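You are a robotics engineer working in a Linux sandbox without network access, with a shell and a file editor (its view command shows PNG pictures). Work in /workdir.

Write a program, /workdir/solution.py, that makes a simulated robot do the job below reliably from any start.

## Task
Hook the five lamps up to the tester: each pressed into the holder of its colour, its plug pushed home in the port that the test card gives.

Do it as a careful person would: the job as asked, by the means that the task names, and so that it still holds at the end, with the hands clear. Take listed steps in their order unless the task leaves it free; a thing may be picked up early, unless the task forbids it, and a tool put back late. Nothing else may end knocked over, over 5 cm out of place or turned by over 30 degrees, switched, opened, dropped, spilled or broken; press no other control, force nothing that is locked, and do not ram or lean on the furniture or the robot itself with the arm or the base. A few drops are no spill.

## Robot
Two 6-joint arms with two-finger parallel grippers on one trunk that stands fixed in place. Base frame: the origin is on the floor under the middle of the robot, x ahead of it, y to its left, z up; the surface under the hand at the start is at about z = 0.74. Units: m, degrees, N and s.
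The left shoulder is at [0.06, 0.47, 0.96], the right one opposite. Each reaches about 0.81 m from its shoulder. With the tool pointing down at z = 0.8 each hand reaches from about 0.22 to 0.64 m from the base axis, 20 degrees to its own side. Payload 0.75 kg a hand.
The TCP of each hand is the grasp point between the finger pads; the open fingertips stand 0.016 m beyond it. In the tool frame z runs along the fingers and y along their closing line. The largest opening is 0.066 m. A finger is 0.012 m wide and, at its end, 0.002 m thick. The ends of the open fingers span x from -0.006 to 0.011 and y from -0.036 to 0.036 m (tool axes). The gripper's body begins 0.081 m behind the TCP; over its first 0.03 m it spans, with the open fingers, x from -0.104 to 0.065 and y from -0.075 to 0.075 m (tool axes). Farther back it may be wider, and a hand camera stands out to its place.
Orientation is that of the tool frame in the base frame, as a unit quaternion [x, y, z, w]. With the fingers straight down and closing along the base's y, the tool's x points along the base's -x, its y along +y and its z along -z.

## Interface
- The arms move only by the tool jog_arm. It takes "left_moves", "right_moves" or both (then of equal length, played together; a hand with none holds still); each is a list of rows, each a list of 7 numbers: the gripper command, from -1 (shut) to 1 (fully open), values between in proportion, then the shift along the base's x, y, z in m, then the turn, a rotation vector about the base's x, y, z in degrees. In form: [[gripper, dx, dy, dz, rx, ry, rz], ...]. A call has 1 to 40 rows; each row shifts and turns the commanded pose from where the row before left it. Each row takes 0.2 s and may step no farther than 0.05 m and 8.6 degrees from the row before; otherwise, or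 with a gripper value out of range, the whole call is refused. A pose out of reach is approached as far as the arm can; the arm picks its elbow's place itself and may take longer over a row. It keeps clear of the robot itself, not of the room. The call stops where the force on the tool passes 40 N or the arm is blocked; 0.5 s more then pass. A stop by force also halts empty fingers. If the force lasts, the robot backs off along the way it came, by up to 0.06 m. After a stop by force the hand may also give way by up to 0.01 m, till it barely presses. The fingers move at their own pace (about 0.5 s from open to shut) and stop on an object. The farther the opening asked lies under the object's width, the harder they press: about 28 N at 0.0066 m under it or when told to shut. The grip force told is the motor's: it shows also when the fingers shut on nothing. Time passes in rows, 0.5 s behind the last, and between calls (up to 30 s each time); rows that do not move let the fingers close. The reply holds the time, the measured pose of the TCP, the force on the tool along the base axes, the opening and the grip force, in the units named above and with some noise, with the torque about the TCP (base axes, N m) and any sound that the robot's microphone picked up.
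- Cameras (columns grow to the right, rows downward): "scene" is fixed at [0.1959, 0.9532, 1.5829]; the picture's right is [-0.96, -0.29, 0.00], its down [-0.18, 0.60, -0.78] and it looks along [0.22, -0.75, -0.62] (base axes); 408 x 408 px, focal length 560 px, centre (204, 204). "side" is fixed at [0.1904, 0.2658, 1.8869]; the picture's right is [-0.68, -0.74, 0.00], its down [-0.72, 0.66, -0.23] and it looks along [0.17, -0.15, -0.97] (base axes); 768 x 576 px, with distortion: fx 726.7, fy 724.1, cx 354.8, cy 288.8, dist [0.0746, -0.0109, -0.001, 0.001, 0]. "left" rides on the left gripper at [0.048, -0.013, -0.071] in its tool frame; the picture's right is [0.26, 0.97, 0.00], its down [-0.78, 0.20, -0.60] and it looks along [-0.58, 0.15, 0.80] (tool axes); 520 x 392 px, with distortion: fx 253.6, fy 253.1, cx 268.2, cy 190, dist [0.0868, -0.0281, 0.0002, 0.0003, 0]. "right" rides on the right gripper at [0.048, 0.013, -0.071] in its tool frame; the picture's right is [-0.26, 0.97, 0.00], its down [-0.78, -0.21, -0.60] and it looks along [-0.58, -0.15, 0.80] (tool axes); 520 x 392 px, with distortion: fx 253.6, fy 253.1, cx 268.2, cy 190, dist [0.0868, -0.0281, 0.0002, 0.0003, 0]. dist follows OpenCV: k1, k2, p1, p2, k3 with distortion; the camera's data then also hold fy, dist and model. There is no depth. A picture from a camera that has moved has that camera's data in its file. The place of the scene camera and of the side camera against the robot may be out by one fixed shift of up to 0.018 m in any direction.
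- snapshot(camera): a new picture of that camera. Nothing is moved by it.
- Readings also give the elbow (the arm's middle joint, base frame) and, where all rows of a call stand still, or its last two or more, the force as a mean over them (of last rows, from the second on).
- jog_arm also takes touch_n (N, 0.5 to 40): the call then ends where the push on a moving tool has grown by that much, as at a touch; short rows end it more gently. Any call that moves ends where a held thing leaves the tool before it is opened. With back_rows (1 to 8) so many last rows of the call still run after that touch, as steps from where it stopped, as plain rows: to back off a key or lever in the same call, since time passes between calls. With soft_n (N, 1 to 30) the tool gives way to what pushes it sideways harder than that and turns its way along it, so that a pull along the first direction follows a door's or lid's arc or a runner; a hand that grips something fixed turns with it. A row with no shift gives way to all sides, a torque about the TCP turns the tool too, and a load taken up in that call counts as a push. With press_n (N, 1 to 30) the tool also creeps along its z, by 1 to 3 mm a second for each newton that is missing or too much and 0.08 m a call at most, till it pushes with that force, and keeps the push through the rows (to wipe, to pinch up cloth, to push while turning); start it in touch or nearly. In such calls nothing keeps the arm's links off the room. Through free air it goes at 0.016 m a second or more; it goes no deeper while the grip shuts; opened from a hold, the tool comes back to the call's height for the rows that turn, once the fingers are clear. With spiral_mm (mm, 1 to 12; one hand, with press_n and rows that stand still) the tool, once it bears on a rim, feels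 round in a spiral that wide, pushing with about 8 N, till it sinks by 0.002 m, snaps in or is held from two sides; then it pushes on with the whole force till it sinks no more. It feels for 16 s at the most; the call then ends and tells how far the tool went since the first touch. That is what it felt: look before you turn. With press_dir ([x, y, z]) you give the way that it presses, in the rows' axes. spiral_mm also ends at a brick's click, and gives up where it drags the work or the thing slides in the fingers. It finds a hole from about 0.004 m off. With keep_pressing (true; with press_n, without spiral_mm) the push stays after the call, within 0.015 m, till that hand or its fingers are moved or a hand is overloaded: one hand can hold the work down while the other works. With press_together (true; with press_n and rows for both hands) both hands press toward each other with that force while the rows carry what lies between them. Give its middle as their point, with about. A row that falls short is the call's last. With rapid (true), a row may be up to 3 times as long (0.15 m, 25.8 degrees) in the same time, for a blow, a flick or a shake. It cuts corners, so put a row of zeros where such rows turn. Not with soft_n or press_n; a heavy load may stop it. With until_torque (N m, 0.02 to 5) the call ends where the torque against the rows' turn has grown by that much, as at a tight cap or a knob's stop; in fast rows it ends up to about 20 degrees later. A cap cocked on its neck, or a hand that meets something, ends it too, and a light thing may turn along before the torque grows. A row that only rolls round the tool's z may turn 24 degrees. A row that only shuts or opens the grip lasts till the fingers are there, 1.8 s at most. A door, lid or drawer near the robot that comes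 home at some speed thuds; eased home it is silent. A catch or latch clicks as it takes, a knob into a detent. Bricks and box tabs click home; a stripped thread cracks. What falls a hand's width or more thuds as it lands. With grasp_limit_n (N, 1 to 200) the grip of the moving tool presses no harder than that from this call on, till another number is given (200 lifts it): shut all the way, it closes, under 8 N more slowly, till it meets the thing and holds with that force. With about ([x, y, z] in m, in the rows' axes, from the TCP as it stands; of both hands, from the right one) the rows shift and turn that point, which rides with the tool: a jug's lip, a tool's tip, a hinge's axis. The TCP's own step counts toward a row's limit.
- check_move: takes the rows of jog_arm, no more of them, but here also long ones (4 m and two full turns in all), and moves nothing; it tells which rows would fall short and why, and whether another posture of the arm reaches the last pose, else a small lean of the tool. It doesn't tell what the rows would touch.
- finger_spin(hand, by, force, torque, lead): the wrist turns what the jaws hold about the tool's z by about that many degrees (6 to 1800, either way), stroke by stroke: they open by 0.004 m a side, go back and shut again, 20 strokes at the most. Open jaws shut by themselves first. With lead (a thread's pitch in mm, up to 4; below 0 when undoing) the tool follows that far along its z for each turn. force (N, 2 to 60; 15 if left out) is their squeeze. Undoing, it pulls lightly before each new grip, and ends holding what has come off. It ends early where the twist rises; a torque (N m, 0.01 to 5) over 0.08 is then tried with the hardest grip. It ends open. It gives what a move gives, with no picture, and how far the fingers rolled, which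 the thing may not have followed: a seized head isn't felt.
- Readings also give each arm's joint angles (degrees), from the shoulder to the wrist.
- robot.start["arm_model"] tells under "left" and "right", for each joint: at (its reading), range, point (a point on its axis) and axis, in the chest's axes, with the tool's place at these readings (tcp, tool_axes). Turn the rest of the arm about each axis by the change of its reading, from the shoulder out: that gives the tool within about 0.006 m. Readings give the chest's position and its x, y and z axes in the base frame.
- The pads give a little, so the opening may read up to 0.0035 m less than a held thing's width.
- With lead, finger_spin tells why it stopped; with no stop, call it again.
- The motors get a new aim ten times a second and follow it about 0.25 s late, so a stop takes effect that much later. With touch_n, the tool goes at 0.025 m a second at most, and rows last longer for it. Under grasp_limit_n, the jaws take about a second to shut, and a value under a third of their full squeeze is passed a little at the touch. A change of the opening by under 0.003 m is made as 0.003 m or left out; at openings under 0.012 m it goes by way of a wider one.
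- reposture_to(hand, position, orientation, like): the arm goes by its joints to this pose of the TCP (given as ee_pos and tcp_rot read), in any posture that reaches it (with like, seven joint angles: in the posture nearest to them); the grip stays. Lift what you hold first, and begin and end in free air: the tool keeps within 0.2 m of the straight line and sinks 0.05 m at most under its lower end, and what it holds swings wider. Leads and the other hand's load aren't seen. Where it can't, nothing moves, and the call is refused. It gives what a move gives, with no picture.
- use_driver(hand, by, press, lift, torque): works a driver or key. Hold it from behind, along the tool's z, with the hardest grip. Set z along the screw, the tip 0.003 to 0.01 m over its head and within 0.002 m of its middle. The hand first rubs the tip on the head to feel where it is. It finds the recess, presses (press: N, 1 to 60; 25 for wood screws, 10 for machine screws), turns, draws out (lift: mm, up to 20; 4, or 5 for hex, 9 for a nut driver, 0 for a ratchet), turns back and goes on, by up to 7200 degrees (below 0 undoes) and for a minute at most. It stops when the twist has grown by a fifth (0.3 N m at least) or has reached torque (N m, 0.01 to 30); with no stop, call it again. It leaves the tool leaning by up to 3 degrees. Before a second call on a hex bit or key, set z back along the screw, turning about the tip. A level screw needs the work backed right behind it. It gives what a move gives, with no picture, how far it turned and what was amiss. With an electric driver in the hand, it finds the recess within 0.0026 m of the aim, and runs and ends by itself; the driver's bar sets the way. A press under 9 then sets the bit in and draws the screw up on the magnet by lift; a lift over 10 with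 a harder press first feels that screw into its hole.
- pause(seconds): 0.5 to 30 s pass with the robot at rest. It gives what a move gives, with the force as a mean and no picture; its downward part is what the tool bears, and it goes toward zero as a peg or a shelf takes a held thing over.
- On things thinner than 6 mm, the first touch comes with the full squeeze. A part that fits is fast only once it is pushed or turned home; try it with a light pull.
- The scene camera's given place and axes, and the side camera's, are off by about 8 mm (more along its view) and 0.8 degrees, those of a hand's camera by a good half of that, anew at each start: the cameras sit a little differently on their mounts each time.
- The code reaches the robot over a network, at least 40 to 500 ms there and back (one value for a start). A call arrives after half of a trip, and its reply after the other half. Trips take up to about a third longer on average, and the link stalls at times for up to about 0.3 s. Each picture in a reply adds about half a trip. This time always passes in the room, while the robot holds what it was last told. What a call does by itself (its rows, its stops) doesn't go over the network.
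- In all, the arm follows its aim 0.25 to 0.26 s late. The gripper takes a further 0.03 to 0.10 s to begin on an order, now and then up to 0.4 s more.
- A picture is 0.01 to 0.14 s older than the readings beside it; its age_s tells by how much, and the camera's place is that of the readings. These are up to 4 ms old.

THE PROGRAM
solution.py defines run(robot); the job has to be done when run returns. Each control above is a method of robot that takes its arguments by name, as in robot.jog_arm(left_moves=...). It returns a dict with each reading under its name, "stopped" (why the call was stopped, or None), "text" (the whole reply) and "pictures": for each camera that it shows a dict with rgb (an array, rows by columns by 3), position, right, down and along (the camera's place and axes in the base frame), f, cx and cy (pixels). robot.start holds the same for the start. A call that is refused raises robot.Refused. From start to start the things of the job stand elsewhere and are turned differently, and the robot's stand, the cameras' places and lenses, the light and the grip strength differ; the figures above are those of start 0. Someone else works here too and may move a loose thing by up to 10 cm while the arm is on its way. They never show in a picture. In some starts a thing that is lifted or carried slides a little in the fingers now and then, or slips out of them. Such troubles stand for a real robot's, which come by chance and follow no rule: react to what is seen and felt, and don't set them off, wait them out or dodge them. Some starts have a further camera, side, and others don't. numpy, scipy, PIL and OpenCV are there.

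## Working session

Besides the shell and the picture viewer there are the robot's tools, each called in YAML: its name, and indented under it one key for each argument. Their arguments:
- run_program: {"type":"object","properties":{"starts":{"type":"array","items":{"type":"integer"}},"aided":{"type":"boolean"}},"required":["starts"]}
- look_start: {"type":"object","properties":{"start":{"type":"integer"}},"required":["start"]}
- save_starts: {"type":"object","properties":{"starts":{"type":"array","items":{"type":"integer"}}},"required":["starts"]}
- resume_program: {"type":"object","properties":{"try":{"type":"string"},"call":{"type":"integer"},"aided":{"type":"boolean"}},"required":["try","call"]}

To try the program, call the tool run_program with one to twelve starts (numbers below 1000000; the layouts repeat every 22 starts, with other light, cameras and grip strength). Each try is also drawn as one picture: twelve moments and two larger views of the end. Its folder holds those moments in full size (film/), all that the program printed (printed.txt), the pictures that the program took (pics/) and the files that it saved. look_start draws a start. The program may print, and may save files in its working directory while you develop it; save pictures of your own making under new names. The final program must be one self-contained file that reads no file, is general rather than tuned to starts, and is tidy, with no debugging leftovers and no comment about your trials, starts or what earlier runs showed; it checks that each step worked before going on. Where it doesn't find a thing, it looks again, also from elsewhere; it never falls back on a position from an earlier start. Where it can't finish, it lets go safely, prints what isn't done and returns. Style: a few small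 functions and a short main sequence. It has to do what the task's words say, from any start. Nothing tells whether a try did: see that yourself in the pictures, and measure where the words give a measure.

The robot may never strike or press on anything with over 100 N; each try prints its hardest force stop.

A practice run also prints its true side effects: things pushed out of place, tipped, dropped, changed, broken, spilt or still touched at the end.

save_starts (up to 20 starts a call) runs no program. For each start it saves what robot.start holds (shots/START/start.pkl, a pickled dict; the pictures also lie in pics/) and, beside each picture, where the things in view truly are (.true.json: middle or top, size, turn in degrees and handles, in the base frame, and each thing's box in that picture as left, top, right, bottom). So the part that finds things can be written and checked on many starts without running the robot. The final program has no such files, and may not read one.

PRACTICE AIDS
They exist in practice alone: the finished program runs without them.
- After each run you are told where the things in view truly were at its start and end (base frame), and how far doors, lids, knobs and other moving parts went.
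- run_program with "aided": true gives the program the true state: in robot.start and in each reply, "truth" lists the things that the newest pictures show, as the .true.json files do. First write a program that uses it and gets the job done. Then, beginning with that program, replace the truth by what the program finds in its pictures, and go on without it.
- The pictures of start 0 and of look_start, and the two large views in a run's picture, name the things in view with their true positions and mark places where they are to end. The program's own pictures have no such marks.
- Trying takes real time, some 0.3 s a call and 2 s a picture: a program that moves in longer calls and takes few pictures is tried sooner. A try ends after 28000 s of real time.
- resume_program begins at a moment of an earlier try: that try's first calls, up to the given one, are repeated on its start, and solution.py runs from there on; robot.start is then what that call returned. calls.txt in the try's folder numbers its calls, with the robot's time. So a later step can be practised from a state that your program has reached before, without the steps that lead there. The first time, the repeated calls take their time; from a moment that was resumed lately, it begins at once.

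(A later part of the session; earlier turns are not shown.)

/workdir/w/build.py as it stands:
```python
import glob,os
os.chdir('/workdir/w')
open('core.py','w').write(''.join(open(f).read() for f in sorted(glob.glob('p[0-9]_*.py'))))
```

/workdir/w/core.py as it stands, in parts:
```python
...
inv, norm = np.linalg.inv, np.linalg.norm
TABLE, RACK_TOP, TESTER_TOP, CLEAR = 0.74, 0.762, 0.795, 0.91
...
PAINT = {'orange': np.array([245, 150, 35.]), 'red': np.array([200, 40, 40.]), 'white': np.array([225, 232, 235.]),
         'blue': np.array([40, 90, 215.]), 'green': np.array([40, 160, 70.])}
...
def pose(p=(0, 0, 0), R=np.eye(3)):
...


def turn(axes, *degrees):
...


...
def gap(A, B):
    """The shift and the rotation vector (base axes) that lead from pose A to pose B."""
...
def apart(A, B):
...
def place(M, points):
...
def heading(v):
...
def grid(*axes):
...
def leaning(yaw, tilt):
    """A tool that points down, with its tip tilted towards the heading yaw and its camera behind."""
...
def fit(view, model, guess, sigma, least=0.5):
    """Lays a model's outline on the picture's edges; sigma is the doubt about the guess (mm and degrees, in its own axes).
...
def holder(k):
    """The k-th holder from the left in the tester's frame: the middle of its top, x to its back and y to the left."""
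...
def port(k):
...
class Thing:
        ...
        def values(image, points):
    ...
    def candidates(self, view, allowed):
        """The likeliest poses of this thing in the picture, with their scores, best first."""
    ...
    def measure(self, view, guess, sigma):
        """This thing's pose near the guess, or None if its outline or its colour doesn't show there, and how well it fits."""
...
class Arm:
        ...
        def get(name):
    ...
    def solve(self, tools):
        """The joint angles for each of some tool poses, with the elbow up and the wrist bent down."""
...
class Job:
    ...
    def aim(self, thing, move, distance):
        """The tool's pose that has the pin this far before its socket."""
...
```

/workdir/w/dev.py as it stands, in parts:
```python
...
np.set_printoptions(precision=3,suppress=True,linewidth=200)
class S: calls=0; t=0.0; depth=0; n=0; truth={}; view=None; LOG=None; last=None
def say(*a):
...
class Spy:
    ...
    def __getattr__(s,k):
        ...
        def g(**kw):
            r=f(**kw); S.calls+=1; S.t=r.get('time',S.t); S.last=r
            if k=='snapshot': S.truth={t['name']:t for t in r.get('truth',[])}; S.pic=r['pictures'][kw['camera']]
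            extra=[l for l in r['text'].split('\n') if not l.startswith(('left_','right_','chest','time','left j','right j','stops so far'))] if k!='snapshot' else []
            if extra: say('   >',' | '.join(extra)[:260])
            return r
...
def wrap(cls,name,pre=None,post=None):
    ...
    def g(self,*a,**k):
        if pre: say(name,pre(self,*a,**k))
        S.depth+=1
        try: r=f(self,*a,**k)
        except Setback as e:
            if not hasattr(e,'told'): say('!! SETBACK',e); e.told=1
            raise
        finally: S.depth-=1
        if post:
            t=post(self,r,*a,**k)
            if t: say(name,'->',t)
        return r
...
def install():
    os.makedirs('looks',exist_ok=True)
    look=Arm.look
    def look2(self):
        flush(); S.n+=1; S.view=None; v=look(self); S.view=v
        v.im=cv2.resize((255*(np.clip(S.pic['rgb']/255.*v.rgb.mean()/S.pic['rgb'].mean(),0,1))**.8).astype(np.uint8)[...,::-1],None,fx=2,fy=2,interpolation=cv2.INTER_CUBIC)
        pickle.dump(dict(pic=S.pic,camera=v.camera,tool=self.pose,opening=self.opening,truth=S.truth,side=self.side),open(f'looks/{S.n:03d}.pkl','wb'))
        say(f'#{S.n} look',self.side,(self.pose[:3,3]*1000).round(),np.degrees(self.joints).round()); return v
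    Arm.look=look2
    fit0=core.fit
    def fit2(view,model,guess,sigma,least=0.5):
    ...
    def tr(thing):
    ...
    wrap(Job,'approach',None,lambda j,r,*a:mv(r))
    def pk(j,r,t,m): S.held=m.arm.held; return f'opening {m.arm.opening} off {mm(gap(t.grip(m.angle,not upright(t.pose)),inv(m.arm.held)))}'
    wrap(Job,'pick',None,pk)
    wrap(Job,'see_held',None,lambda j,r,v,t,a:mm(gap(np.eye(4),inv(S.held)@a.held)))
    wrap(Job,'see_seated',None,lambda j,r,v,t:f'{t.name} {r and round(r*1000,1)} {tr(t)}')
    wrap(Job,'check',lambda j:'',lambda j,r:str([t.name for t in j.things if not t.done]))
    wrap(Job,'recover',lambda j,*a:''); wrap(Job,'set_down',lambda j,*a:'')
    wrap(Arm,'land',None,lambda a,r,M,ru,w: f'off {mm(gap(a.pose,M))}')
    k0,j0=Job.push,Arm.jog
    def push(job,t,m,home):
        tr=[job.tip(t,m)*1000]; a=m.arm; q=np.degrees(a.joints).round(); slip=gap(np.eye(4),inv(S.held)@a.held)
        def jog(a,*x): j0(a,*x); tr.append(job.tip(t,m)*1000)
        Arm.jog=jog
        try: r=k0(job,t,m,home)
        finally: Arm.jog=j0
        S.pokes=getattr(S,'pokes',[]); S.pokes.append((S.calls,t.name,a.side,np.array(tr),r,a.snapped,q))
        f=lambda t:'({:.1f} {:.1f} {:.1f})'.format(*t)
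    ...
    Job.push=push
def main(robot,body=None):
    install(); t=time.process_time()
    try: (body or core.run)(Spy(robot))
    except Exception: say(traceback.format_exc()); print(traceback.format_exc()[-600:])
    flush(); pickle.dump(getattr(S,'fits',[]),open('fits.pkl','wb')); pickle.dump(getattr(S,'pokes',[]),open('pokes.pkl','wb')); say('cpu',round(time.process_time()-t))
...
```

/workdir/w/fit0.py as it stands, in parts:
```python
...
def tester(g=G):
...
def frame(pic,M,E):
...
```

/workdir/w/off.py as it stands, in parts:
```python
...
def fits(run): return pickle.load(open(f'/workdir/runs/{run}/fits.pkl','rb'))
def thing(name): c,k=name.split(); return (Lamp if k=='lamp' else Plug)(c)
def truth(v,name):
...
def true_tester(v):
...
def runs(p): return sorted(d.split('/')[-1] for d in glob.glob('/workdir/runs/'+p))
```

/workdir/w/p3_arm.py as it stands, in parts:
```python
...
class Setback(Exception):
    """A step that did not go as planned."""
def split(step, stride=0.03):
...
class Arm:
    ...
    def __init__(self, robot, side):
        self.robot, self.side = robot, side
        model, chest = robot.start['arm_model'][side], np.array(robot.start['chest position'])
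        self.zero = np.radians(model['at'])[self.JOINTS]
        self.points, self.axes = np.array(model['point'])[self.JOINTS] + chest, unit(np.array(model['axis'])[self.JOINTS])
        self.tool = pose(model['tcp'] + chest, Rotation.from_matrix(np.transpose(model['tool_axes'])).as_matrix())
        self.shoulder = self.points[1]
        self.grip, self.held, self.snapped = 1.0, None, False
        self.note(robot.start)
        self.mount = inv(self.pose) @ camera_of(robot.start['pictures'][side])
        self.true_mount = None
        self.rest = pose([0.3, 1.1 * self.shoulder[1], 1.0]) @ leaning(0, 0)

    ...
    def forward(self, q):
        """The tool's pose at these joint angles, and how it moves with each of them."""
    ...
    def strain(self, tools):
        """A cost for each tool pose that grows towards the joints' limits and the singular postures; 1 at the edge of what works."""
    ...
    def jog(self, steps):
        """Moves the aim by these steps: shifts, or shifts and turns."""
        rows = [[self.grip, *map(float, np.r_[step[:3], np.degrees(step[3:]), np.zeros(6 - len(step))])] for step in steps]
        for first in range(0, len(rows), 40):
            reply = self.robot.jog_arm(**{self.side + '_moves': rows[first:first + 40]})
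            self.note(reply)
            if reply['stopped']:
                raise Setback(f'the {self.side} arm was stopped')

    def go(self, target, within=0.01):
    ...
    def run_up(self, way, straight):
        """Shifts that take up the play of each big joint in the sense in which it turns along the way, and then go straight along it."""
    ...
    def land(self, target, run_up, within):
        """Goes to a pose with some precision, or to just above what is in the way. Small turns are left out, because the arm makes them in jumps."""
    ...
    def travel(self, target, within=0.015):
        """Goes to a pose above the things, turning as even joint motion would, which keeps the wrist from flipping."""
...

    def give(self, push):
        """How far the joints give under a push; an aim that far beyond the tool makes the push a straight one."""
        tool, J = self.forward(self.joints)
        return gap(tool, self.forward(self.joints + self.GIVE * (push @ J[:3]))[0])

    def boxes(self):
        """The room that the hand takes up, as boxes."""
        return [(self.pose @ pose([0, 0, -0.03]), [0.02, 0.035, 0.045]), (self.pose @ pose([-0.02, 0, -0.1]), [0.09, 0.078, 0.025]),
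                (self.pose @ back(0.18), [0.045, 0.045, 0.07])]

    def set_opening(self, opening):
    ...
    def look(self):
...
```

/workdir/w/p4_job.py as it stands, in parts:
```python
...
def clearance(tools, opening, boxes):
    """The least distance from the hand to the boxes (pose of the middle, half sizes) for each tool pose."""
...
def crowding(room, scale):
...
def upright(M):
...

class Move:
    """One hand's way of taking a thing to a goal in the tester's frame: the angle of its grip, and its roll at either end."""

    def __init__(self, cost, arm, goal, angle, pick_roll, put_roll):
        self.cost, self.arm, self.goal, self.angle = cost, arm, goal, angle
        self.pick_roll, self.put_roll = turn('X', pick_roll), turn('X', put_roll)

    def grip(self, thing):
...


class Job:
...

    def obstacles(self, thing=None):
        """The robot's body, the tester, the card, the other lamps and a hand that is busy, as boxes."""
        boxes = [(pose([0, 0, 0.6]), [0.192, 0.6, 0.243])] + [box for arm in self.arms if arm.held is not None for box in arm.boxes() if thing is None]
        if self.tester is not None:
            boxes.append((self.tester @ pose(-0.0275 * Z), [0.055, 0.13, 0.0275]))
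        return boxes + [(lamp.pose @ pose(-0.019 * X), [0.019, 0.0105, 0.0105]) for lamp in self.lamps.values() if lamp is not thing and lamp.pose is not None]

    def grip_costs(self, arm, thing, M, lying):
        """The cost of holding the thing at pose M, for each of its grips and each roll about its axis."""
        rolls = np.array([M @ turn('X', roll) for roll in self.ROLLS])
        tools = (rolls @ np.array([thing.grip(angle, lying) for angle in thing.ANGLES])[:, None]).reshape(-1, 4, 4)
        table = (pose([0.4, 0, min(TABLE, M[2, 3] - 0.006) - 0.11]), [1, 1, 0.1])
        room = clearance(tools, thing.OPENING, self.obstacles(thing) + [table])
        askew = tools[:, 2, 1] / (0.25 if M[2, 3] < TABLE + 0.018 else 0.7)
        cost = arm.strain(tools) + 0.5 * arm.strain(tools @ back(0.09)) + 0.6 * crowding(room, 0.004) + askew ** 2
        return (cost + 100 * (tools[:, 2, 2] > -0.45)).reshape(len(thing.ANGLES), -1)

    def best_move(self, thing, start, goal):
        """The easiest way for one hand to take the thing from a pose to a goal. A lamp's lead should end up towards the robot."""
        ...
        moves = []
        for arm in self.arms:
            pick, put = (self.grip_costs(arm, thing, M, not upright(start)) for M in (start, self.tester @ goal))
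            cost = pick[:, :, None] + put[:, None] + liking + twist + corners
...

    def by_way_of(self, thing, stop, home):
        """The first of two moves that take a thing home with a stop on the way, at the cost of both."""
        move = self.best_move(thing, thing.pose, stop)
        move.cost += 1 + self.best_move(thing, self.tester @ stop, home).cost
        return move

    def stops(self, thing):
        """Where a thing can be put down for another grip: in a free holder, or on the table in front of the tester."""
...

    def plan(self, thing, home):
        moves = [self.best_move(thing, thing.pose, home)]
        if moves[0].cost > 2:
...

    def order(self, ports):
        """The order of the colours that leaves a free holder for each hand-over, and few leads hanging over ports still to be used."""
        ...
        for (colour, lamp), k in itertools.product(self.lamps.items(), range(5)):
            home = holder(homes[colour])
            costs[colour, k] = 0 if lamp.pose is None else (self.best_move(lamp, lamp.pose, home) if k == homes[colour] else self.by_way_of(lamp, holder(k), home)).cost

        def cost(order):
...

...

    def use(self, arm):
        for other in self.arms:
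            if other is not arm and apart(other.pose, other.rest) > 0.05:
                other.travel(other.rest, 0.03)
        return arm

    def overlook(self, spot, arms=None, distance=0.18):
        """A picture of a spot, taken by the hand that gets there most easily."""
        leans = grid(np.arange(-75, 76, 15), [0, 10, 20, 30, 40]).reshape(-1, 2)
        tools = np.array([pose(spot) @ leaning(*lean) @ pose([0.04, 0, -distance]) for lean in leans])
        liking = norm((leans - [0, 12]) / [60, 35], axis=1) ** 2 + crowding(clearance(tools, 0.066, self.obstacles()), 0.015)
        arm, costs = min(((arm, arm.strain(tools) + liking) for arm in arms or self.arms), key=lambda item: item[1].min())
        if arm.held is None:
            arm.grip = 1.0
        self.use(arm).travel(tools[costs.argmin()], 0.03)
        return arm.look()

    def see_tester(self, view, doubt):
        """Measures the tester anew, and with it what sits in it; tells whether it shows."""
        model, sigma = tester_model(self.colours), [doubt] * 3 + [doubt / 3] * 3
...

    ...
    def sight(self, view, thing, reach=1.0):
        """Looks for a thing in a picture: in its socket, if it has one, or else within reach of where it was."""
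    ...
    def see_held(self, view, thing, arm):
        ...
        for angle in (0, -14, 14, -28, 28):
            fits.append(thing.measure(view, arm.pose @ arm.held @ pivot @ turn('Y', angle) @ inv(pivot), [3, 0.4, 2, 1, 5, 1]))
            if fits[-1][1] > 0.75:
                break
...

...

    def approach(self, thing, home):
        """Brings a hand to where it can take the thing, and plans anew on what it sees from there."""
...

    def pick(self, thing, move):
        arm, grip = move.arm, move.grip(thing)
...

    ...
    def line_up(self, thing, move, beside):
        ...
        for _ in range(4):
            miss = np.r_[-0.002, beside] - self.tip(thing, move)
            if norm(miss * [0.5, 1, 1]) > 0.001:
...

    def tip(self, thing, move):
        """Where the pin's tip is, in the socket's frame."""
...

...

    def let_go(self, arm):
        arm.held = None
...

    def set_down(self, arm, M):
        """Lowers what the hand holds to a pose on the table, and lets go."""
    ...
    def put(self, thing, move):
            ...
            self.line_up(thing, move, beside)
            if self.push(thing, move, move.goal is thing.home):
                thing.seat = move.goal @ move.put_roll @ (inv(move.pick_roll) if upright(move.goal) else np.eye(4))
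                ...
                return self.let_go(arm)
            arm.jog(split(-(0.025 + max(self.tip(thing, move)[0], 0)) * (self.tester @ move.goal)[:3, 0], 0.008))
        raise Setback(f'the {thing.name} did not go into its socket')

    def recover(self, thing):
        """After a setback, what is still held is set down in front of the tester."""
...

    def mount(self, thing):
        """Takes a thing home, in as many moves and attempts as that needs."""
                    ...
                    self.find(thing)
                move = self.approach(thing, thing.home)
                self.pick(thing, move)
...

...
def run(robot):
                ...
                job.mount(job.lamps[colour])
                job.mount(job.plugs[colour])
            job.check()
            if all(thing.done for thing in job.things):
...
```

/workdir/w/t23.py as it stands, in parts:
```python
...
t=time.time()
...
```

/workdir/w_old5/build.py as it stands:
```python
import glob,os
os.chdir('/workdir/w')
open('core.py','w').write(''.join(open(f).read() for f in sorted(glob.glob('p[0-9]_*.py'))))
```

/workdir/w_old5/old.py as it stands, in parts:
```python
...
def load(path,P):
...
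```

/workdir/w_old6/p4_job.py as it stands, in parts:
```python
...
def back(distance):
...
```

```bash
cd /workdir/w; python3 - <<'E'
def sub(path, a, b):
    s=open(path).read(); assert s.count(a)==1,(path,a,s.count(a)); open(path,'w').write(s.replace(a,b))
def between(path, a, b, new):
    s=open(path).read(); i=s.index(a); j=s.index(b,i); open(path,'w').write(s[:i]+new+s[j:])
p='p3_arm.py'
sub(p,"self.grip, self.held, self.snapped = 1.0, None, False","self.grip, self.held, self.snapped, self.push = 1.0, None, False, 0 * X")
sub(p,"""            if reply['stopped']:
""","""            if reply['stopped']:
                self.push = 0 * X
""")
between(p,"    def give(self, push):","    def boxes(self):",'''    def bear(self, push, shift=0 * X):
        """Pushes straight with this force, by aiming as far beyond the tool as the joints give under it."""
        tool, J = self.forward(self.joints)
        old, new = (gap(tool, self.forward(self.joints + self.GIVE * (force @ J[:3]))[0]) for force in (self.push, push))
        self.push = push
        self.jog(split(new - old + np.r_[shift, 0, 0, 0], 0.006))

''')
p='p4_job.py'
between(p,"    def obstacles(self, thing=None):","    def grip_costs(",'''    def obstacles(self, thing=None):
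        """The robot's body, the tester and the lamps other than this thing, as boxes."""
        boxes = [(pose([0, 0, 0.6]), [0.192, 0.6, 0.243])]
        if self.tester is not None:
            boxes.append((self.tester @ pose(-0.0275 * Z), [0.055, 0.13, 0.0275]))
        return boxes + [(lamp.pose @ pose(-0.019 * X), [0.019, 0.0105, 0.0105]) for lamp in self.lamps.values() if lamp is not thing and lamp.pose is not None]

    def other(self, arm):
        return self.arms[arm is self.arms[0]]

    def effort(self, arm, tools, opening, thing=None, margin=0.012):
        """The cost of each tool pose, from the arm's posture and from what is near the hand."""
        busy = self.other(arm).boxes() if self.other(arm).held is not None else []
        return arm.strain(tools) + crowding(clearance(tools, opening, self.obstacles(thing) + busy), margin)

''')
sub(p,"    def best_move(self, thing, start, goal):","    def best_move(self, thing, start, goal, arms=None):")
sub(p,"        for arm in self.arms:\n            pick, put =","        for arm in arms or self.arms:\n            pick, put =")
between(p,"    def use(self, arm):","    def see_tester(",'''    def use(self, arm):
        """Sends idle hands other than this one out of the way."""
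        for other in self.arms:
            if other is not arm and other.held is None and apart(other.pose, other.rest) > 0.05:
                other.travel(other.rest, 0.03)
        return arm

    def overlook(self, spot, arms=None, distance=0.18):
        """A picture of a spot, taken by the hand that gets there most easily."""
        leans = grid(np.arange(-75, 76, 15), [0, 10, 20, 30, 40]).reshape(-1, 2)
        tools = np.array([pose(spot) @ leaning(*lean) @ pose([0.04, 0, -distance]) for lean in leans])
        liking = norm((leans - [0, 12]) / [60, 35], axis=1) ** 2
        arm, costs = min(((arm, self.effort(arm, tools, 0.066) + liking) for arm in arms or self.arms), key=lambda item: item[1].min())
        if arm.held is None:
            arm.grip = 1.0
        self.use(arm).travel(tools[costs.argmin()], 0.03)
        return arm.look()

''')
sub(p,"fits.append(thing.measure(view, arm.pose @ arm.held @ pivot @ turn('Y', angle) @ inv(pivot), [3, 0.4, 2, 1, 5, 1]))\n            if fits[-1][1] > 0.75:",
      "fits.append(fit(view, thing.model, arm.pose @ arm.held @ pivot @ turn('Y', angle) @ inv(pivot), [3, 0.4, 2, 1, 5, 1], 0.42))\n            if fits[-1][1] > 0.7:")
between(p,"    def approach(self, thing, home):","    def pick(",'''    def approach(self, thing):
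        """Brings a hand to where it can take the thing, and plans anew on what it sees from there."""
        move = self.plan(thing)
        for attempt in range(5):
            if move.cost > 12:
                raise Setback(f'no hand can get at the {thing.name}')
            arm = self.use(move.arm)
            arm.grip = thing.OPENING / 0.033 - 1
            arm.travel(thing.pose @ move.grip(thing) @ back(0.09))
            view = arm.look()
            self.see_tester(view, 7)
            if not self.sight(view, thing, 0.15):
                raise Setback(f'the {thing.name} is not where it was')
            for lamp in self.lamps.values():
                if lamp is not thing and lamp.seat is None and lamp.pose is not None and apart(lamp.pose, thing.pose) < 0.15:
                    self.sight(view, lamp, 0.15)
            move = self.best_move(thing, thing.pose, move.goal, [arm])
            if move.cost > 2 + 2 * attempt:
                move = self.plan(thing)
            step = gap(arm.pose, thing.pose @ move.grip(thing) @ back(0.09))
            if move.arm is arm and norm(step[:3]) < 0.045 + 0.02 * attempt and norm(step[3:]) < 0.5 + 0.25 * attempt:
                return move
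        raise Setback(f'the {thing.name} could not be made out')

''')
between(p,"    def plan(self, thing, home):","    def order(",'''    def plan(self, thing):
        moves = [self.best_move(thing, thing.pose, thing.home)]
        if moves[0].cost > 2:
            moves += [self.by_way_of(thing, stop) for stop in self.stops(thing)]
        return min(moves, key=lambda move: move.cost)

''')
sub(p,"def by_way_of(self, thing, stop, home):","def by_way_of(self, thing, stop):")
sub(p,"self.best_move(thing, self.tester @ stop, home).cost","self.best_move(thing, self.tester @ stop, thing.home).cost")
sub(p,"""            home = holder(homes[colour])
            costs[colour, k] = 0 if lamp.pose is None else (self.best_move(lamp, lamp.pose, home) if k == homes[colour] else self.by_way_of(lamp, holder(k), home)).cost
""","""            costs[colour, k] = 0 if lamp.pose is None else (self.best_move(lamp, lamp.pose, lamp.home) if k == homes[colour] else self.by_way_of(lamp, holder(k))).cost
""")
sub(p,"miss = np.r_[-0.002, beside] - self.tip(thing, move)","miss = np.r_[-0.002, beside] - tip(thing, arm, self.tester @ move.goal)")
sub(p,"class Move:",'''def tip(thing, arm, socket):
    """Where the tip of a held thing's pin is, in a socket's frame."""
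    return place(inv(socket) @ arm.pose @ arm.held, thing.PIN * X)


class Move:''')
between(p,"    def tip(self, thing, move):","    def let_go(",'''    def hold_down(self, arm, y):
        """Sets a hand's shut fingertips on the tester's top, as near to the line y as it can, and bears down."""
        if self.see_tester(self.overlook(place(self.tester, [0, y / 2 + arm.shoulder[1] / 8, 0]), [arm]), 9):
            spots = grid([-0.033, 0.035], np.arange(-0.108, 0.11, 0.012), [0]).reshape(-1, 3)
            outward = heading(place(self.tester, y * Y) - arm.shoulder)
            leans = [leaning(outward + yaw, tilt) @ turn('Z', roll) @ back(0.017) for yaw, tilt, roll in grid([-20, 0, 20], [15, 25, 35, 45, 55], [-80, -40, 0, 40, 80]).reshape(-1, 3)]
            tools = np.array([pose(spot + 0.012 * Z) @ leans for spot in place(self.tester, spots)]).reshape(-1, 4, 4)
            costs = self.effort(arm, tools, 0) + np.repeat(abs(spots[:, 1] - y) / 0.08 + 0.2 * (spots[:, 0] < 0), len(leans))
            arm.grip = -1.0
            arm.travel(pose(0.03 * Z) @ tools[costs.argmin()])
            if arm.land(tools[costs.argmin()], arm.run_up(-Z, 0.006), 0.004) < 0.012:
                arm.bear(-22 * Z, -0.012 * Z)

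    @contextlib.contextmanager
    def steadied(self, arm, y):
        """The tester would slide under a plug's push, so this hand holds it down meanwhile."""
        with contextlib.suppress(Setback):
            self.hold_down(arm, y)
        yield
        with contextlib.suppress(Setback):
            arm.bear(0 * Z, 0.03 * Z)
            arm.travel(arm.rest, 0.03)

    def press_home(self, thing, arm, socket):
        """Pushes harder step by step, till the thing snaps in or the hand has gone too far for that."""
        aimed = 0.006
        with contextlib.suppress(Setback):
            while not arm.snapped and norm(arm.push) < 30 and tip(thing, arm, socket)[0] < thing.PIN + 0.009:
                gone = max(tip(thing, arm, socket)[0] - aimed, 0)
                arm.bear(arm.push + 2.5 * socket[:3, 0], gone * socket[:3, 0])
                aimed += gone
            arm.bear(0 * X)

    def push(self, thing, move):
        """Moves the pin in gently, and on till it snaps if this is the thing's home; tells whether that worked."""
        arm, socket, home = move.arm, self.tester @ move.goal, move.goal is thing.home
        arm.snapped = False
        arm.jog(split(0.008 * socket[:3, 0], 0.003))
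        arm.bear(4.5 * socket[:3, 0])
        entered = tip(thing, arm, socket)[0] > 0.0042
        if entered and home and not arm.snapped:
            with contextlib.nullcontext() if upright(socket) else self.steadied(self.other(arm), move.goal[1, 3]):
                self.press_home(thing, arm, socket)
        else:
            arm.bear(0 * X)
        return arm.snapped or entered and not home

''')
sub(p,"if self.push(thing, move, move.goal is thing.home):","if self.push(thing, move):")
sub(p,"arm.jog(split(-(0.025 + max(self.tip(thing, move)[0], 0)) * (self.tester @ move.goal)[:3, 0], 0.008))","arm.jog(split(-0.032 * (self.tester @ move.goal)[:3, 0], 0.008))")
between(p,"    def recover(self, thing):","    def mount(",'''    def leave(self, thing, arm):
        """Sets what the hand holds down in front of the tester, where that is easiest."""
        M = arm.pose @ arm.held
        arm.jog(split(-0.025 * M[:3, 0], 0.008))
        places = np.array([pose([*place(self.tester, [x, y, 0])[:2], TABLE + 0.012]) @ turn('Z', yaw) @ pose(R=M[:3, :3])
                           for x, y, yaw in grid([-0.11, -0.14], [-0.08, -0.03, 0.03, 0.08], [-40, -20, 0, 20, 40]).reshape(-1, 3)])
        costs = self.effort(arm, places @ inv(arm.held), arm.opening, thing) + ((places[:, 0, 3] - 0.36) / 0.1) ** 2
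        self.set_down(arm, places[costs.argmin()])

    def recover(self, thing):
        """After a setback, sets down what is still held and opens the hands."""
        for arm in self.arms:
            if arm.held is not None:
                with contextlib.suppress(Setback):
                    if arm.opening > 0.006:
                        self.leave(thing, arm)
                thing.pose, thing.seat, arm.held = pose([*arm.pose[:2, 3], TABLE]), None, None
            with contextlib.suppress(Setback):
                arm.set_opening(max(0.033 * (arm.grip + 1), 0.03))

''')
sub(p,"move = self.approach(thing, thing.home)","move = self.approach(thing)")
sub(p,"""                job.mount(job.plugs[colour])
""","""                if job.lamps[colour].done:
                    job.mount(job.plugs[colour])
""")

p='dev.py'
sub(p,"class S: calls=0;","class Abort(BaseException): pass\nMAXSET,MAXCALLS=4,700\nclass S: sets=0; calls=0;")
sub(p,"            r=f(**kw); S.calls+=1;","            if S.sets>MAXSET or S.calls>MAXCALLS: raise Abort\n            r=f(**kw); S.calls+=1;")
sub(p,"say('!! SETBACK',e); e.told=1","say('!! SETBACK',e); e.told=1; S.sets+=1")
sub(p,"    except Exception: say(","    except Abort: say('ABORT')\n    except Exception: say(")
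sub(p,"    os.makedirs('looks',exist_ok=True)\n","    os.makedirs('looks',exist_ok=True); core.print=lambda *a:say('PRINT',*a)\n")
between(p,"    k0,j0=Job.push,Arm.jog","def main(",'''    k0,b0=Job.push,Arm.bear
    def push(job,t,m):
        a=m.arm; K=job.tester@m.goal; tr=[tip(t,a,K)*1000]; q=np.degrees(a.joints).round(); slip=gap(np.eye(4),inv(S.held)@a.held); F=[]; top=[0]
        def bear(b,*x):
            try: b0(b,*x)
            finally:
                if b is a: tr.append(tip(t,a,K)*1000); F.append(np.r_[a.force@K[:3,:3],job.other(a).force*0+S.last[job.other(a).side+'_ft_force']]); top[0]=max(top[0],norm(x[0]))
                else: say('brace',x[0],'F',b.force,'at',(place(inv(job.tester),b.pose[:3,3])*1000).round(),np.degrees(b.joints).round())
        Arm.bear=bear
        try: r=k0(job,t,m)
        finally: Arm.bear=b0
        S.pokes=getattr(S,'pokes',[]); S.pokes.append((S.calls,t.name,a.side,np.array(tr),r,a.snapped,q,np.array(F)))
        f=lambda t:'({:.1f} {:.1f} {:.1f})'.format(*t)
        say('push','SNAP' if a.snapped else 'in' if r else 'FAIL',f'{top[0]:.1f}N',f(tr[0]),f(tr[1]),' '.join(f'{t[0]:.0f}' for t in tr[2:-2]),f(tr[-2]) if len(tr)>3 else '',f'q{q[1]:.0f},{q[2]:.0f} slip {slip[0]*1000:.0f},{np.degrees(slip[4]):.0f}','F',F[-2].round() if len(F)>1 else '')
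        return r
    Job.push=push
    wrap(Job,'hold_down',lambda j,a,y:f'{a.side} y {y*1000:.0f}')
''')
E
python3 build.py; cat t23.py | head -40; python3 -c "import core,dev"
```

```text
import pickle,time
from core import *
class R: start=pickle.load(open('/workdir/shots/19/start.pkl','rb'))
j=Job(R); a=j.arms[1]
print(np.degrees(a.solve(a.pose[None])),np.degrees(a.joints),a.strain(np.array([a.pose,a.rest])))
j.tester=pose([0.504,-0.041,0.795])@turn('Z',-12); j.colours=list(PAINT)
from tr import truth
import os; os.chdir('/workdir'); T=truth(19)
for c in PAINT: j.lamps[c].pose=pointing([*T[c+' plate lamp']['centre'][:2],.762],-Z)
t=time.time()
for k,c in enumerate(PAINT):
    m=j.plan(j.lamps[c],holder(k)); print(c,m.arm.side,round(m.cost,2),m.angle,m.goal[1,3],np.degrees(np.arctan2(m.pick_roll[2,1],m.pick_roll[1,1])),np.degrees(np.arctan2(m.put_roll[2,1],m.put_roll[1,1])))
print(j.order(dict(zip(PAINT,[2,0,4,1,3]))),time.time()-t)
for h in range(-180,180,45):
    p=j.plugs['white']; p.pose=pointing([.3,.1,.746],turn('Z',h)[:3,0]); m=j.plan(p,port(4)); print(h,m.arm.side,round(m.cost,2),m.angle,m.goal[:3,3],np.degrees(np.arctan2(m.put_roll[2,1],m.put_roll[1,1])))
```

```bash
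cd /workdir/w; cat > t39.py <<'E'
import pickle,time
from core import *
np.set_printoptions(precision=2,suppress=True,linewidth=200)
class R: start=pickle.load(open('/workdir/shots/19/start.pkl','rb'))
ports=dict(zip(PAINT,[2,0,4,1,3]))
for T in [(.504,-.041,-12),(.427,-.018,-6),(.58,.1,15),(.58,-.17,-15),(.55,0,0)]:
    j=Job(R); j.tester=pose([*T[:2],0.795])@turn('Z',T[2]); j.colours=list(PAINT)
    for k,c in enumerate(PAINT): j.lamps[c].pose=j.tester@holder(k); j.lamps[c].seat=holder(k)
    j.overlook=lambda *a:None; j.see_tester=lambda *a:True
    print(T)
    for c in ['red','orange','white']:
        p=j.plugs[c]; p.home=port(ports[c]); p.pose=j.tester@pose([-.13,p.home[1,3],-.049])
        for a in j.arms: a.held=None
        m=j.plan(p); a=m.arm; a.held=inv(m.pick_roll.T@m.grip(p)); a.pose=j.aim(p,m,-.006); b=j.other(a)
        got=[]; b.travel=lambda M:got.append(M); b.land=lambda *x:0; b.bear=lambda *x:0
        t=time.time(); j.hold_down(b,p.home[1,3]); M=pose(-.03*Z)@got[0]
        print('  ',c,a.side,round(m.cost,1),'brace at',(place(inv(j.tester),place(M,.017*Z))*1000).round()[:2],'port y',round(p.home[1,3]*1000),'tilt',round(np.degrees(np.arccos(-M[2,2]))),np.degrees(b.solve(M[None]))[0].round(),'strain',b.strain(M[None]),'room',clearance(M[None],0,j.obstacles()+a.boxes())*1000,round(time.time()-t,1))
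E
python3 t39.py
```

```text
(0.504, -0.041, -12)
   red left 0.7 brace at [35. 84.] port y 96 tilt 55 [38. 57. 62. 68. 26. -4.] strain [0.85] room [-1.] 0.4
   orange right 0.9 brace at [35. 60.] port y 0 tilt 35 [ 46.  52.  59. -17.  36. -12.] strain [0.5] room [6.87] 0.2
   white right 0.4 brace at [-33.  -0.] port y -96 tilt 45 [44. 47. 75. 53. 27.  7.] strain [0.45] room [9.38] 0.2
(0.427, -0.018, -6)
   red left 1.0 brace at [35. 84.] port y 96 tilt 55 [ 45.  50.  75.  82.  25. -20.] strain [0.58] room [-1.] 0.2
   orange left 2.8 brace at [35. -0.] port y 0 tilt 15 [ 48.  48.  61.   1.  56. -44.] strain [0.28] room [9.68] 0.4
   white right 3.9 brace at [ 35. -96.] port y -96 tilt 45 [ 50.  58.  52.  37.  33. -93.] strain [0.85] room [0.89] 0.4
(0.58, 0.1, 15)
   red left 0.4 brace at [-33. -24.] port y 96 tilt 45 [46. 62. 46. 11. 28. 65.] strain [1.24] room [9.38] 0.2
   orange left 0.9 brace at [-33. -72.] port y 0 tilt 55 [37. 57. 61. 68. 27. -4.] strain [0.84] room [8.96] 0.2
   white right 1.4 brace at [-33. -12.] port y -96 tilt 35 [33. 45. 75. 30. 32. 32.] strain [0.31] room [8.28] 0.2
(0.58, -0.17, -15)
   red right 1.4 brace at [-33. 108.] port y 96 tilt 55 [ 52.  64.  48. -54.  27. -13.] strain [1.46] room [-19.31] 0.3
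   orange right 0.5 brace at [-33. 108.] port y 0 tilt 55 [38. 66. 43. 54. 33. 11.] strain [1.71] room [8.96] 0.2
   white right 0.5 brace at [-33.  96.] port y -96 tilt 55 [ 50.  62.  50. -41.  17. -32.] strain [1.67] room [8.96] 0.4
(0.55, 0, 0)
   red left 0.6 brace at [-33.  -0.] port y 96 tilt 45 [39. 48. 74. 51. 27. 10.] strain [0.47] room [9.38] 0.2
   orange right 1.1 brace at [-33.  60.] port y 0 tilt 55 [ 34.  42.  94. 104.  25. -44.] strain [0.41] room [8.96] 0.2
   white right 0.6 brace at [-33.  -0.] port y -96 tilt 45 [39. 48. 74. 51. 27. 10.] strain [0.47] room [9.38] 0.2
```

```bash
cd /workdir/w; python3 - <<'E'
def sub(path, a, b):
    s=open(path).read(); assert s.count(a)==1,(path,a,s.count(a)); open(path,'w').write(s.replace(a,b))
p='p4_job.py'
sub(p,"costs = self.effort(arm, tools, 0) + np.repeat(","costs = self.effort(arm, tools, 0, margin=0.005) + np.repeat(")
sub(p,"""            arm.grip = -1.0
""","""            if costs.min() > 8:
                raise Setback('the other hand cannot reach the tester')
            arm.grip = -1.0
""")
E
python3 build.py; python3 t39.py | cut -c1-140 | head -8; cat ../solution.py
```

```text
(0.504, -0.041, -12)
   red left 0.7 brace at [35. 12.] port y 96 tilt 25 [38. 54. 52. 16. 53. 42.] strain [0.52] room [6.69] 0.4
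   orange right 0.9 brace at [35. 60.] port y 0 tilt 35 [ 46.  52.  59. -17.  36. -12.] strain [0.5] room [6.87] 0.2
   white right 0.4 brace at [-33.  -0.] port y -96 tilt 45 [44. 47. 75. 53. 27.  7.] strain [0.45] room [9.38] 0.2
(0.427, -0.018, -6)
   red left 1.0 brace at [35. 12.] port y 96 tilt 25 [44. 46. 68. 18. 46. 39.] strain [0.25] room [6.98] 0.2
   orange left 2.8 brace at [35. -0.] port y 0 tilt 15 [ 48.  48.  61.   1.  56. -44.] strain [0.28] room [9.68] 0.4
   white right 3.9 brace at [ 35. -96.] port y -96 tilt 45 [ 50.  58.  52.  37.  33. -93.] strain [0.85] room [0.89] 0.4
import sys; sys.path.insert(0,'/workdir/w')
import dev
def run(robot): dev.main(robot)
```

run_program:
  starts: [3,10,19,1]
  aided: true

```text
start 3: the program ran to its end; ended at 188 s after 49 calls; force stops 0; side effects: none; picture: runs/028_start3/film.png
truly, at the start (base frame, m): orange lamp lead middle [0.401, 0.196, 0.747]; orange plate lamp middle [0.527, 0.258, 0.774], turned -85.0 degrees; orange lamp plug middle [0.374, 0.044, 0.746], turned -87.0 degrees; red lamp lead middle [0.394, -0.197, 0.747]; red plate lamp middle [0.542, -0.242, 0.774], turned -98.0 degrees; red lamp plug middle [0.339, -0.068, 0.746], turned -105.0 degrees; white lamp lead middle [0.353, 0.346, 0.747]; white plate lamp middle [0.518, 0.367, 0.774], turned -85.0 degrees; white lamp plug middle [0.246, 0.254, 0.746], turned 67.0 degrees; blue lamp lead middle [0.371, -0.267, 0.747]; blue plate lamp middle [0.535, -0.297, 0.774], turned -98.0 degrees; blue lamp plug middle [0.27, -0.169, 0.746], turned 115.0 degrees; green lamp lead middle [0.372, 0.275, 0.747]; green plate lamp middle [0.522, 0.313, 0.774], turned -85.0 degrees; green lamp plug middle [0.31, 0.149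, 0.746], turned -78.0 degrees; lamp tester middle [0.521, -0.002, 0.768], turned -107.0 degrees
truly, at the end (base frame, m): orange lamp lead middle [0.401, 0.196, 0.747]; orange plate lamp middle [0.527, 0.258, 0.774], turned -85.0 degrees; orange lamp plug middle [0.374, 0.044, 0.746], turned -87.0 degrees; red lamp lead middle [0.394, -0.197, 0.747]; red plate lamp middle [0.542, -0.242, 0.774], turned -98.0 degrees; red lamp plug middle [0.339, -0.068, 0.746], turned -105.0 degrees; white lamp lead middle [0.353, 0.346, 0.747]; white plate lamp middle [0.518, 0.367, 0.774], turned -85.0 degrees; white lamp plug middle [0.246, 0.254, 0.746], turned 67.0 degrees; blue lamp lead middle [0.371, -0.267, 0.747]; blue plate lamp middle [0.535, -0.297, 0.774], turned -98.0 degrees; blue lamp plug middle [0.27, -0.169, 0.746], turned 115.0 degrees; green lamp lead middle [0.372, 0.275, 0.747]; green plate lamp middle [0.522, 0.313, 0.774], turned -85.0 degrees; green lamp plug middle [0.31, 0.149, 0.746], turned -78.0 degrees; lamp tester middle [0.521, -0.002, 0.768], turned -107.0 degrees

start 10: the program ran to its end; ended at 622 s after 249 calls; force stops 3, the hardest at 54 N; side effects: none; picture: runs/028_start10/film.png
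truly, at the start (base frame, m): orange lamp lead middle [0.411, -0.034, 0.747]; orange plate lamp middle [0.543, 0.016, 0.774], turned -91.0 degrees; orange lamp plug middle [0.369, -0.182, 0.746], turned -92.0 degrees; red lamp lead middle [0.468, -0.357, 0.747]; red plate lamp middle [0.623, -0.36, 0.774], turned -82.0 degrees; red lamp plug middle [0.38, -0.248, 0.746], turned -89.0 degrees; white lamp lead middle [0.378, 0.121, 0.747]; white plate lamp middle [0.545, 0.126, 0.774], turned -91.0 degrees; white lamp plug middle [0.263, 0.04, 0.746], turned 61.0 degrees; blue lamp lead middle [0.466, -0.43, 0.747]; blue plate lamp middle [0.631, -0.414, 0.774], turned -82.0 degrees; blue lamp plug middle [0.341, -0.364, 0.746], turned 131.0 degrees; green lamp lead middle [0.39, 0.048, 0.747]; green plate lamp middle [0.544, 0.071, 0.774], turned -91.0 degrees; green lamp plug middle [0.316, -0.071, 0.746], turned -83.0 degrees; lamp rack middle [0.544, 0.071, 0.751], turned -91.0 degrees
truly, at the end (base frame, m): orange lamp lead middle [0.411, -0.033, 0.747]; orange plate lamp middle [0.543, 0.017, 0.774], turned -90.0 degrees; orange lamp plug middle [0.37, -0.181, 0.746], turned -93.0 degrees; red lamp lead middle [0.464, -0.37, 0.747]; red plate lamp middle [0.623, -0.36, 0.774], turned -82.0 degrees; red lamp plug middle [0.34, -0.285, 0.746], turned -108.0 degrees; white lamp lead middle [0.363, -0.158, 0.762]; white plate lamp middle [0.503, -0.169, 0.807], turned -105.0 degrees; white lamp plug middle [0.359, -0.221, 0.746], turned 74.0 degrees; blue lamp lead middle [0.466, -0.43, 0.747]; blue plate lamp middle [0.631, -0.414, 0.774], turned -82.0 degrees; blue lamp plug middle [0.341, -0.364, 0.746], turned 131.0 degrees; green lamp lead middle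 [0.39, 0.049, 0.747]; green plate lamp middle [0.543, 0.072, 0.774], turned -90.0 degrees; green lamp plug middle [0.316, -0.071, 0.746], turned -68.0 degrees; lamp tester middle [0.503, -0.169, 0.768], turned -88.0 degrees
truly, parts that move: brown kit mailer right front ear turns from 90 (shut) to 0 (open) degrees: -0 at the start, -0 to -0 on the way, -0 at the end

start 19: the program ran to its end; ended at 168 s after 45 calls; force stops 0; side effects: none; picture: runs/028_start19/film.png
truly, at the start (base frame, m): orange lamp lead middle [0.378, 0.119, 0.747]; orange plate lamp middle [0.514, 0.155, 0.774], turned -97.0 degrees; orange lamp plug middle [0.322, -0.025, 0.746], turned -98.0 degrees; red lamp lead middle [0.383, -0.247, 0.747]; red plate lamp middle [0.536, -0.272, 0.774], turned -90.0 degrees; red lamp plug middle [0.311, -0.126, 0.746], turned -97.0 degrees; white lamp lead middle [0.361, 0.275, 0.747]; white plate lamp middle [0.526, 0.264, 0.774], turned -97.0 degrees; white lamp plug middle [0.238, 0.206, 0.746], turned 56.0 degrees; blue lamp lead middle [0.37, -0.319, 0.747]; blue plate lamp middle [0.536, -0.327, 0.774], turned -90.0 degrees; blue lamp plug middle [0.256, -0.236, 0.746], turned 123.0 degrees; green lamp lead middle [0.365, 0.202, 0.747]; green plate lamp middle [0.52, 0.209, 0.774], turned -97.0 degrees; green lamp plug middle [0.28, 0.091, 0.746], turned -89.0 degrees; lamp tester middle [0.504, -0.041, 0.768], turned -102.0 degrees
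truly, at the end (base frame, m): orange lamp lead middle [0.378, 0.119, 0.747]; orange plate lamp middle [0.514, 0.155, 0.774], turned -97.0 degrees; orange lamp plug middle [0.322, -0.025, 0.746], turned -98.0 degrees; red lamp lead middle [0.383, -0.247, 0.747]; red plate lamp middle [0.536, -0.272, 0.774], turned -90.0 degrees; red lamp plug middle [0.311, -0.126, 0.746], turned -97.0 degrees; white lamp lead middle [0.361, 0.275, 0.747]; white plate lamp middle [0.526, 0.264, 0.774], turned -97.0 degrees; white lamp plug middle [0.238, 0.206, 0.746], turned 56.0 degrees; blue lamp lead middle [0.37, -0.319, 0.747]; blue plate lamp middle [0.536, -0.327, 0.774], turned -90.0 degrees; blue lamp plug middle [0.256, -0.236, 0.746], turned 123.0 degrees; green lamp lead middle [0.365, 0.202, 0.747]; green plate lamp middle [0.52, 0.209, 0.774], turned -97.0 degrees; green lamp plug middle [0.28, 0.091, 0.746], turned -89.0 degrees; lamp tester middle [0.504, -0.041, 0.768], turned -102.0 degrees
truly, parts that move: brown kit mailer right inner wall turns from 90 (shut) to 0 (open) degrees: 0 at the start, 0 to 0 on the way, 0 at the end

start 1: the program ran to its end; ended at 187 s after 50 calls; force stops 0; side effects: none; picture: runs/028_start1/film.png
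truly, at the start (base frame, m): orange lamp lead middle [0.413, 0.131, 0.747]; orange plate lamp middle [0.553, 0.13, 0.774], turned -112.0 degrees; orange lamp plug middle [0.321, 0.006, 0.746], turned -113.0 degrees; red lamp lead middle [0.402, -0.268, 0.747]; red plate lamp middle [0.553, -0.299, 0.774], turned -93.0 degrees; red lamp plug middle [0.335, -0.144, 0.746], turned -99.0 degrees; white lamp lead middle [0.437, 0.286, 0.747]; white plate lamp middle [0.594, 0.232, 0.774], turned -112.0 degrees; white lamp plug middle [0.3, 0.252, 0.746], turned 41.0 degrees; blue lamp lead middle [0.385, -0.339, 0.747]; blue plate lamp middle [0.551, -0.354, 0.774], turned -93.0 degrees; blue lamp plug middle [0.275, -0.251, 0.746], turned 120.0 degrees; green lamp lead middle [0.422, 0.215, 0.747]; green plate lamp middle [0.573, 0.181, 0.774], turned -112.0 degrees; green lamp plug middle [0.31, 0.129, 0.746], turned -104.0 degrees; lamp tester middle [0.496, -0.068, 0.768], turned -86.0 degrees
truly, at the end (base frame, m): orange lamp lead middle [0.413, 0.131, 0.747]; orange plate lamp middle [0.553, 0.13, 0.774], turned -112.0 degrees; orange lamp plug middle [0.321, 0.006, 0.746], turned -113.0 degrees; red lamp lead middle [0.402, -0.268, 0.747]; red plate lamp middle [0.553, -0.299, 0.774], turned -93.0 degrees; red lamp plug middle [0.335, -0.144, 0.746], turned -99.0 degrees; white lamp lead middle [0.437, 0.286, 0.747]; white plate lamp middle [0.594, 0.232, 0.774], turned -112.0 degrees; white lamp plug middle [0.3, 0.252, 0.746], turned 41.0 degrees; blue lamp lead middle [0.385, -0.339, 0.747]; blue plate lamp middle [0.551, -0.354, 0.774], turned -93.0 degrees; blue lamp plug middle [0.275, -0.251, 0.746], turned 120.0 degrees; green lamp lead middle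 [0.422, 0.215, 0.747]; green plate lamp middle [0.573, 0.181, 0.774], turned -112.0 degrees; green lamp plug middle [0.31, 0.129, 0.746], turned -104.0 degrees; lamp rack middle [0.552, -0.327, 0.751], turned -93.0 degrees
truly, parts that move: brown kit mailer right inner wall turns from 90 (shut) to 0 (open) degrees: 0 at the start, 0 to 0 on the way, 0 at the end
```

```bash
cd /workdir/w; python3 ls.py '028*'; echo; python3 lg.py '028_start19' 15 49 2 | cut -c1-150 | head -50
```

```text
## /028_start1
20#8 white lamp: #9!where it was; body #12!where it was; #14!the white lamp; #17!where it was; #20!where it was; 
50 cpu 73 
## 028_start10
25#10 white lamp: L1.5/135>1 in4 R0.6/115>3 SNAP9 
77#20 white plug: R1.3/180>tab R0.4/30>5 #29!arm was stopped; FAIL17 FAIL4 FAIL4 #38!arm was stopped; FAIL19 FAIL4 FAIL4 R0.9/25>5 R0.9/25>5 #50!the white plug; R0.9/25>5 #53!the white plug; #53!arm was stopped; 
249 cpu 176 
## 028_start19
18#7 white lamp: #8!where it was; #10!where it was; #12!the white lamp; #14!where it was; #19!where it was; 
45 cpu 67 
## /028_start3
18#7 green lamp: #8!where it was; #10!where it was; #12!where it was; #15!where it was; #18!where it was; 
49 cpu 64 
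16  #6 look left [220. 161. 966.] [ 68. -1. 110. -10. 69. 72.]
16  fit orange lamp 0.90 (508,165,757 h27 e-88) d[4.6 0.9 11.6 0.0 -1.8 0.9]
16  fit orange lamp 0.45 (307,19,750 h96 e0) FAIL
16  fit orange lamp 0.40 (491,41,806 h-84 e0) FAIL
16  fit green lamp 0.37 (269,125,750 h96 e0) FAIL
16  fit green plug 0.86 (277,86,735 h-96 e2) d[0.7 4.5 -10.7 4.9 -2.3 -0.2]
18  #7 look left [489. 252. 966.] [29. 19. 82. -4. 70. 30.]
18  fit green lamp 0.40 (546,428,762 h0 e-90) FAIL
18  fit green lamp 0.36 (540,450,750 h-168 e0) FAIL
18  fit green lamp 0.47 (504,216,750 h156 e0) FAIL
18  fit green lamp 0.89 (515,211,759 h179 e-88) d[3.1 0.8 -1.3 0.0 2.1 0.0]
18  survey -> ol(508,165,757 h27 e-88) rl(538,-274,754 h-138 e-88) wl(313,-142,745 h-84 e5) bl(536,-331,763 h-110 e-89) gl(515,211,759 h179 e-88) op(3
18  order -> ('white', 'green', 'blue', 'red', 'orange')
18  mount =========== white lamp
18  plan -> right cost 1.94 angle 150 rolls -180,-20 goal (0,0,2 h0 e-90)
21  #8 look right [310. -70. 829.] [ 65. 54. 54. -17. 102. -31.]
21  fit tester 0.93 (507,-39,798 h-12 e1) d[-1.0 5.5 1.8 -0.0 -0.6 -0.2]
21  fit white lamp 0.21 (431,-150,750 h-48 e0) FAIL
21  fit white lamp 0.18 (452,-72,750 h24 e0) FAIL
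21  fit white lamp 0.24 (314,-142,762 h0 e-90) FAIL
21  fit white lamp 0.16 (437,-135,750 h-60 e0) FAIL
21  !! SETBACK the white lamp is not where it was
21  PRINT the white lamp is not where it was; trying again
21  recover
21  find white lamp
23  #9 look right [ 243. -143. 925.] [ 66. 6. 109. -11. 62. 71.]
23  fit tester 0.97 (506,-42,795 h-11 e1) d[-0.5 -2.3 -2.1 0.4 0.1 0.7]
23  fit white lamp 0.43 (566,-158,806 h12 e0) FAIL
23  fit white lamp 0.52 (315,-141,747 h-100 e5) d[4.8 3.0 -3.3 -0.5 -5.0 -16.4]
23  fit white lamp 0.30 (317,-124,750 h48 e0) FAIL
23  fit white lamp 0.58 (566,-153,815 h-36 e-8) d[3.2 1.9 9.0 0.7 8.2 -12.5]
23  find -> (315,-141,747 h-100 e5) true [0.526, 0.264, 0.774] tilt 0
23  plan -> left cost 2.11 angle 145 rolls -180,10 goal (0,0,2 h0 e-90)
26  #10 look left [329. -56. 822.] [ 54. 42. 81. 48. 38. 101.]
26  fit tester 0.71 (506,-42,795 h-11 e1) FAIL
26  fit white lamp 0.32 (171,-55,750 h144 e0) FAIL
26  fit white lamp 0.42 (311,-114,750 h108 e0) FAIL
26  fit white lamp 0.31 (321,-138,750 h-48 e0) FAIL
26  fit white lamp 0.31 (312,-116,762 h0 e-90) FAIL
26  !! SETBACK the white lamp is not where it was
26  PRINT the white lamp is not where it was; trying again
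26  recover
26  find white lamp
29  #11 look right [ 248. -150. 929.] [ 65. 5. 110. -11. 62. 70.]
29  fit tester 0.96 (506,-42,796 h-11 e1) d[-0.1 -0.1 0.3 0.1 -0.0 0.2]
29  fit white lamp 0.59 (570,-155,814 h-37 e-9) d[2.5 1.8 8.7 0.7 8.6 -12.8]
29  fit white lamp 0.44 (568,-160,806 h12 e0) FAIL
29  fit white lamp 0.56 (311,-142,745 h-97 e9) d[2.8 2.0 -5.2 -0.2 -9.1 -0.8]
29  fit white lamp 0.32 (313,-130,750 h72 e0) FAIL
29  find -> (570,-155,814 h-37 e-9) true [0.526, 0.264, 0.774] tilt 0
```

```bash
cd /workdir/w; cat > t40.py <<'E'
"""collect detection candidates with truth"""
from off import *
import multiprocessing as mp, os, random
cv2.setNumThreads(1)
def work(a):
    run,n=a; v=view(run,n); out=[]
    T=true_tester(v)
    if T is None:
        for m in sorted(range(1,600),key=lambda m:abs(m-n)):
            f=f'/workdir/runs/{run}/looks/{m:03d}.pkl'
            if os.path.exists(f):
                t=pickle.load(open(f,'rb'))['truth'].get('lamp tester')
                if t: T=pose([*t['centre'][:2],TESTER_TOP])@turn('Z',(t['yaw']+180)%180-90); break
    for c in PAINT:
        for k in ('lamp','plug'):
            th=thing(c+' '+k); tr=truth(v,th.name)
            def allowed(spots,level):
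                x,y,_=place(inv(T),spots).T
                ok=(norm(spots-v.eye,axis=1)<.4)&(((abs(x)<.065)&(abs(y)<.14))==(level>TESTER_TOP))
                return ok&(x<.08) if k=='plug' else ok
            for score,g in th.candidates(v,allowed)[:4]:
                M,share=fit(v,th.model,g,[5,5,5,1,3,3] if upright(g) else [4,4,5,4,4,8],0)
                if M is not None: out.append(dict(run=run,n=n,name=th.name,score=score,guess=g,M=M,share=share,true=tr and tr['centre'],tilt=tr and tr.get('tilt')))
    return out
if __name__=='__main__':
    jobs=[]
    for run in runs('028*')+runs('027*'):
        ns=[int(f[-7:-4]) for f in sorted(glob.glob(f'/workdir/runs/{run}/looks/*.pkl'))]
        ns=[n for n in ns if pickle.load(open(f'/workdir/runs/{run}/looks/{n:03d}.pkl','rb'))['opening']>.027 and pickle.load(open(f'/workdir/runs/{run}/looks/{n:03d}.pkl','rb'))['tool'][2,3]>.815]
        random.seed(0); random.shuffle(ns); jobs+=[(run,n) for n in ns[:(12 if '028' in run else 35)]]
    print(len(jobs)); t=time.time()
    with mp.Pool(2) as p: R=sum(p.map(work,jobs,1),[])
    pickle.dump(R,open('cands.pkl','wb')); print(len(R),time.time()-t)
E
OMP_NUM_THREADS=1 OPENBLAS_NUM_THREADS=1 python3 t40.py
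```

```text
153
2511 410.47969126701355
```

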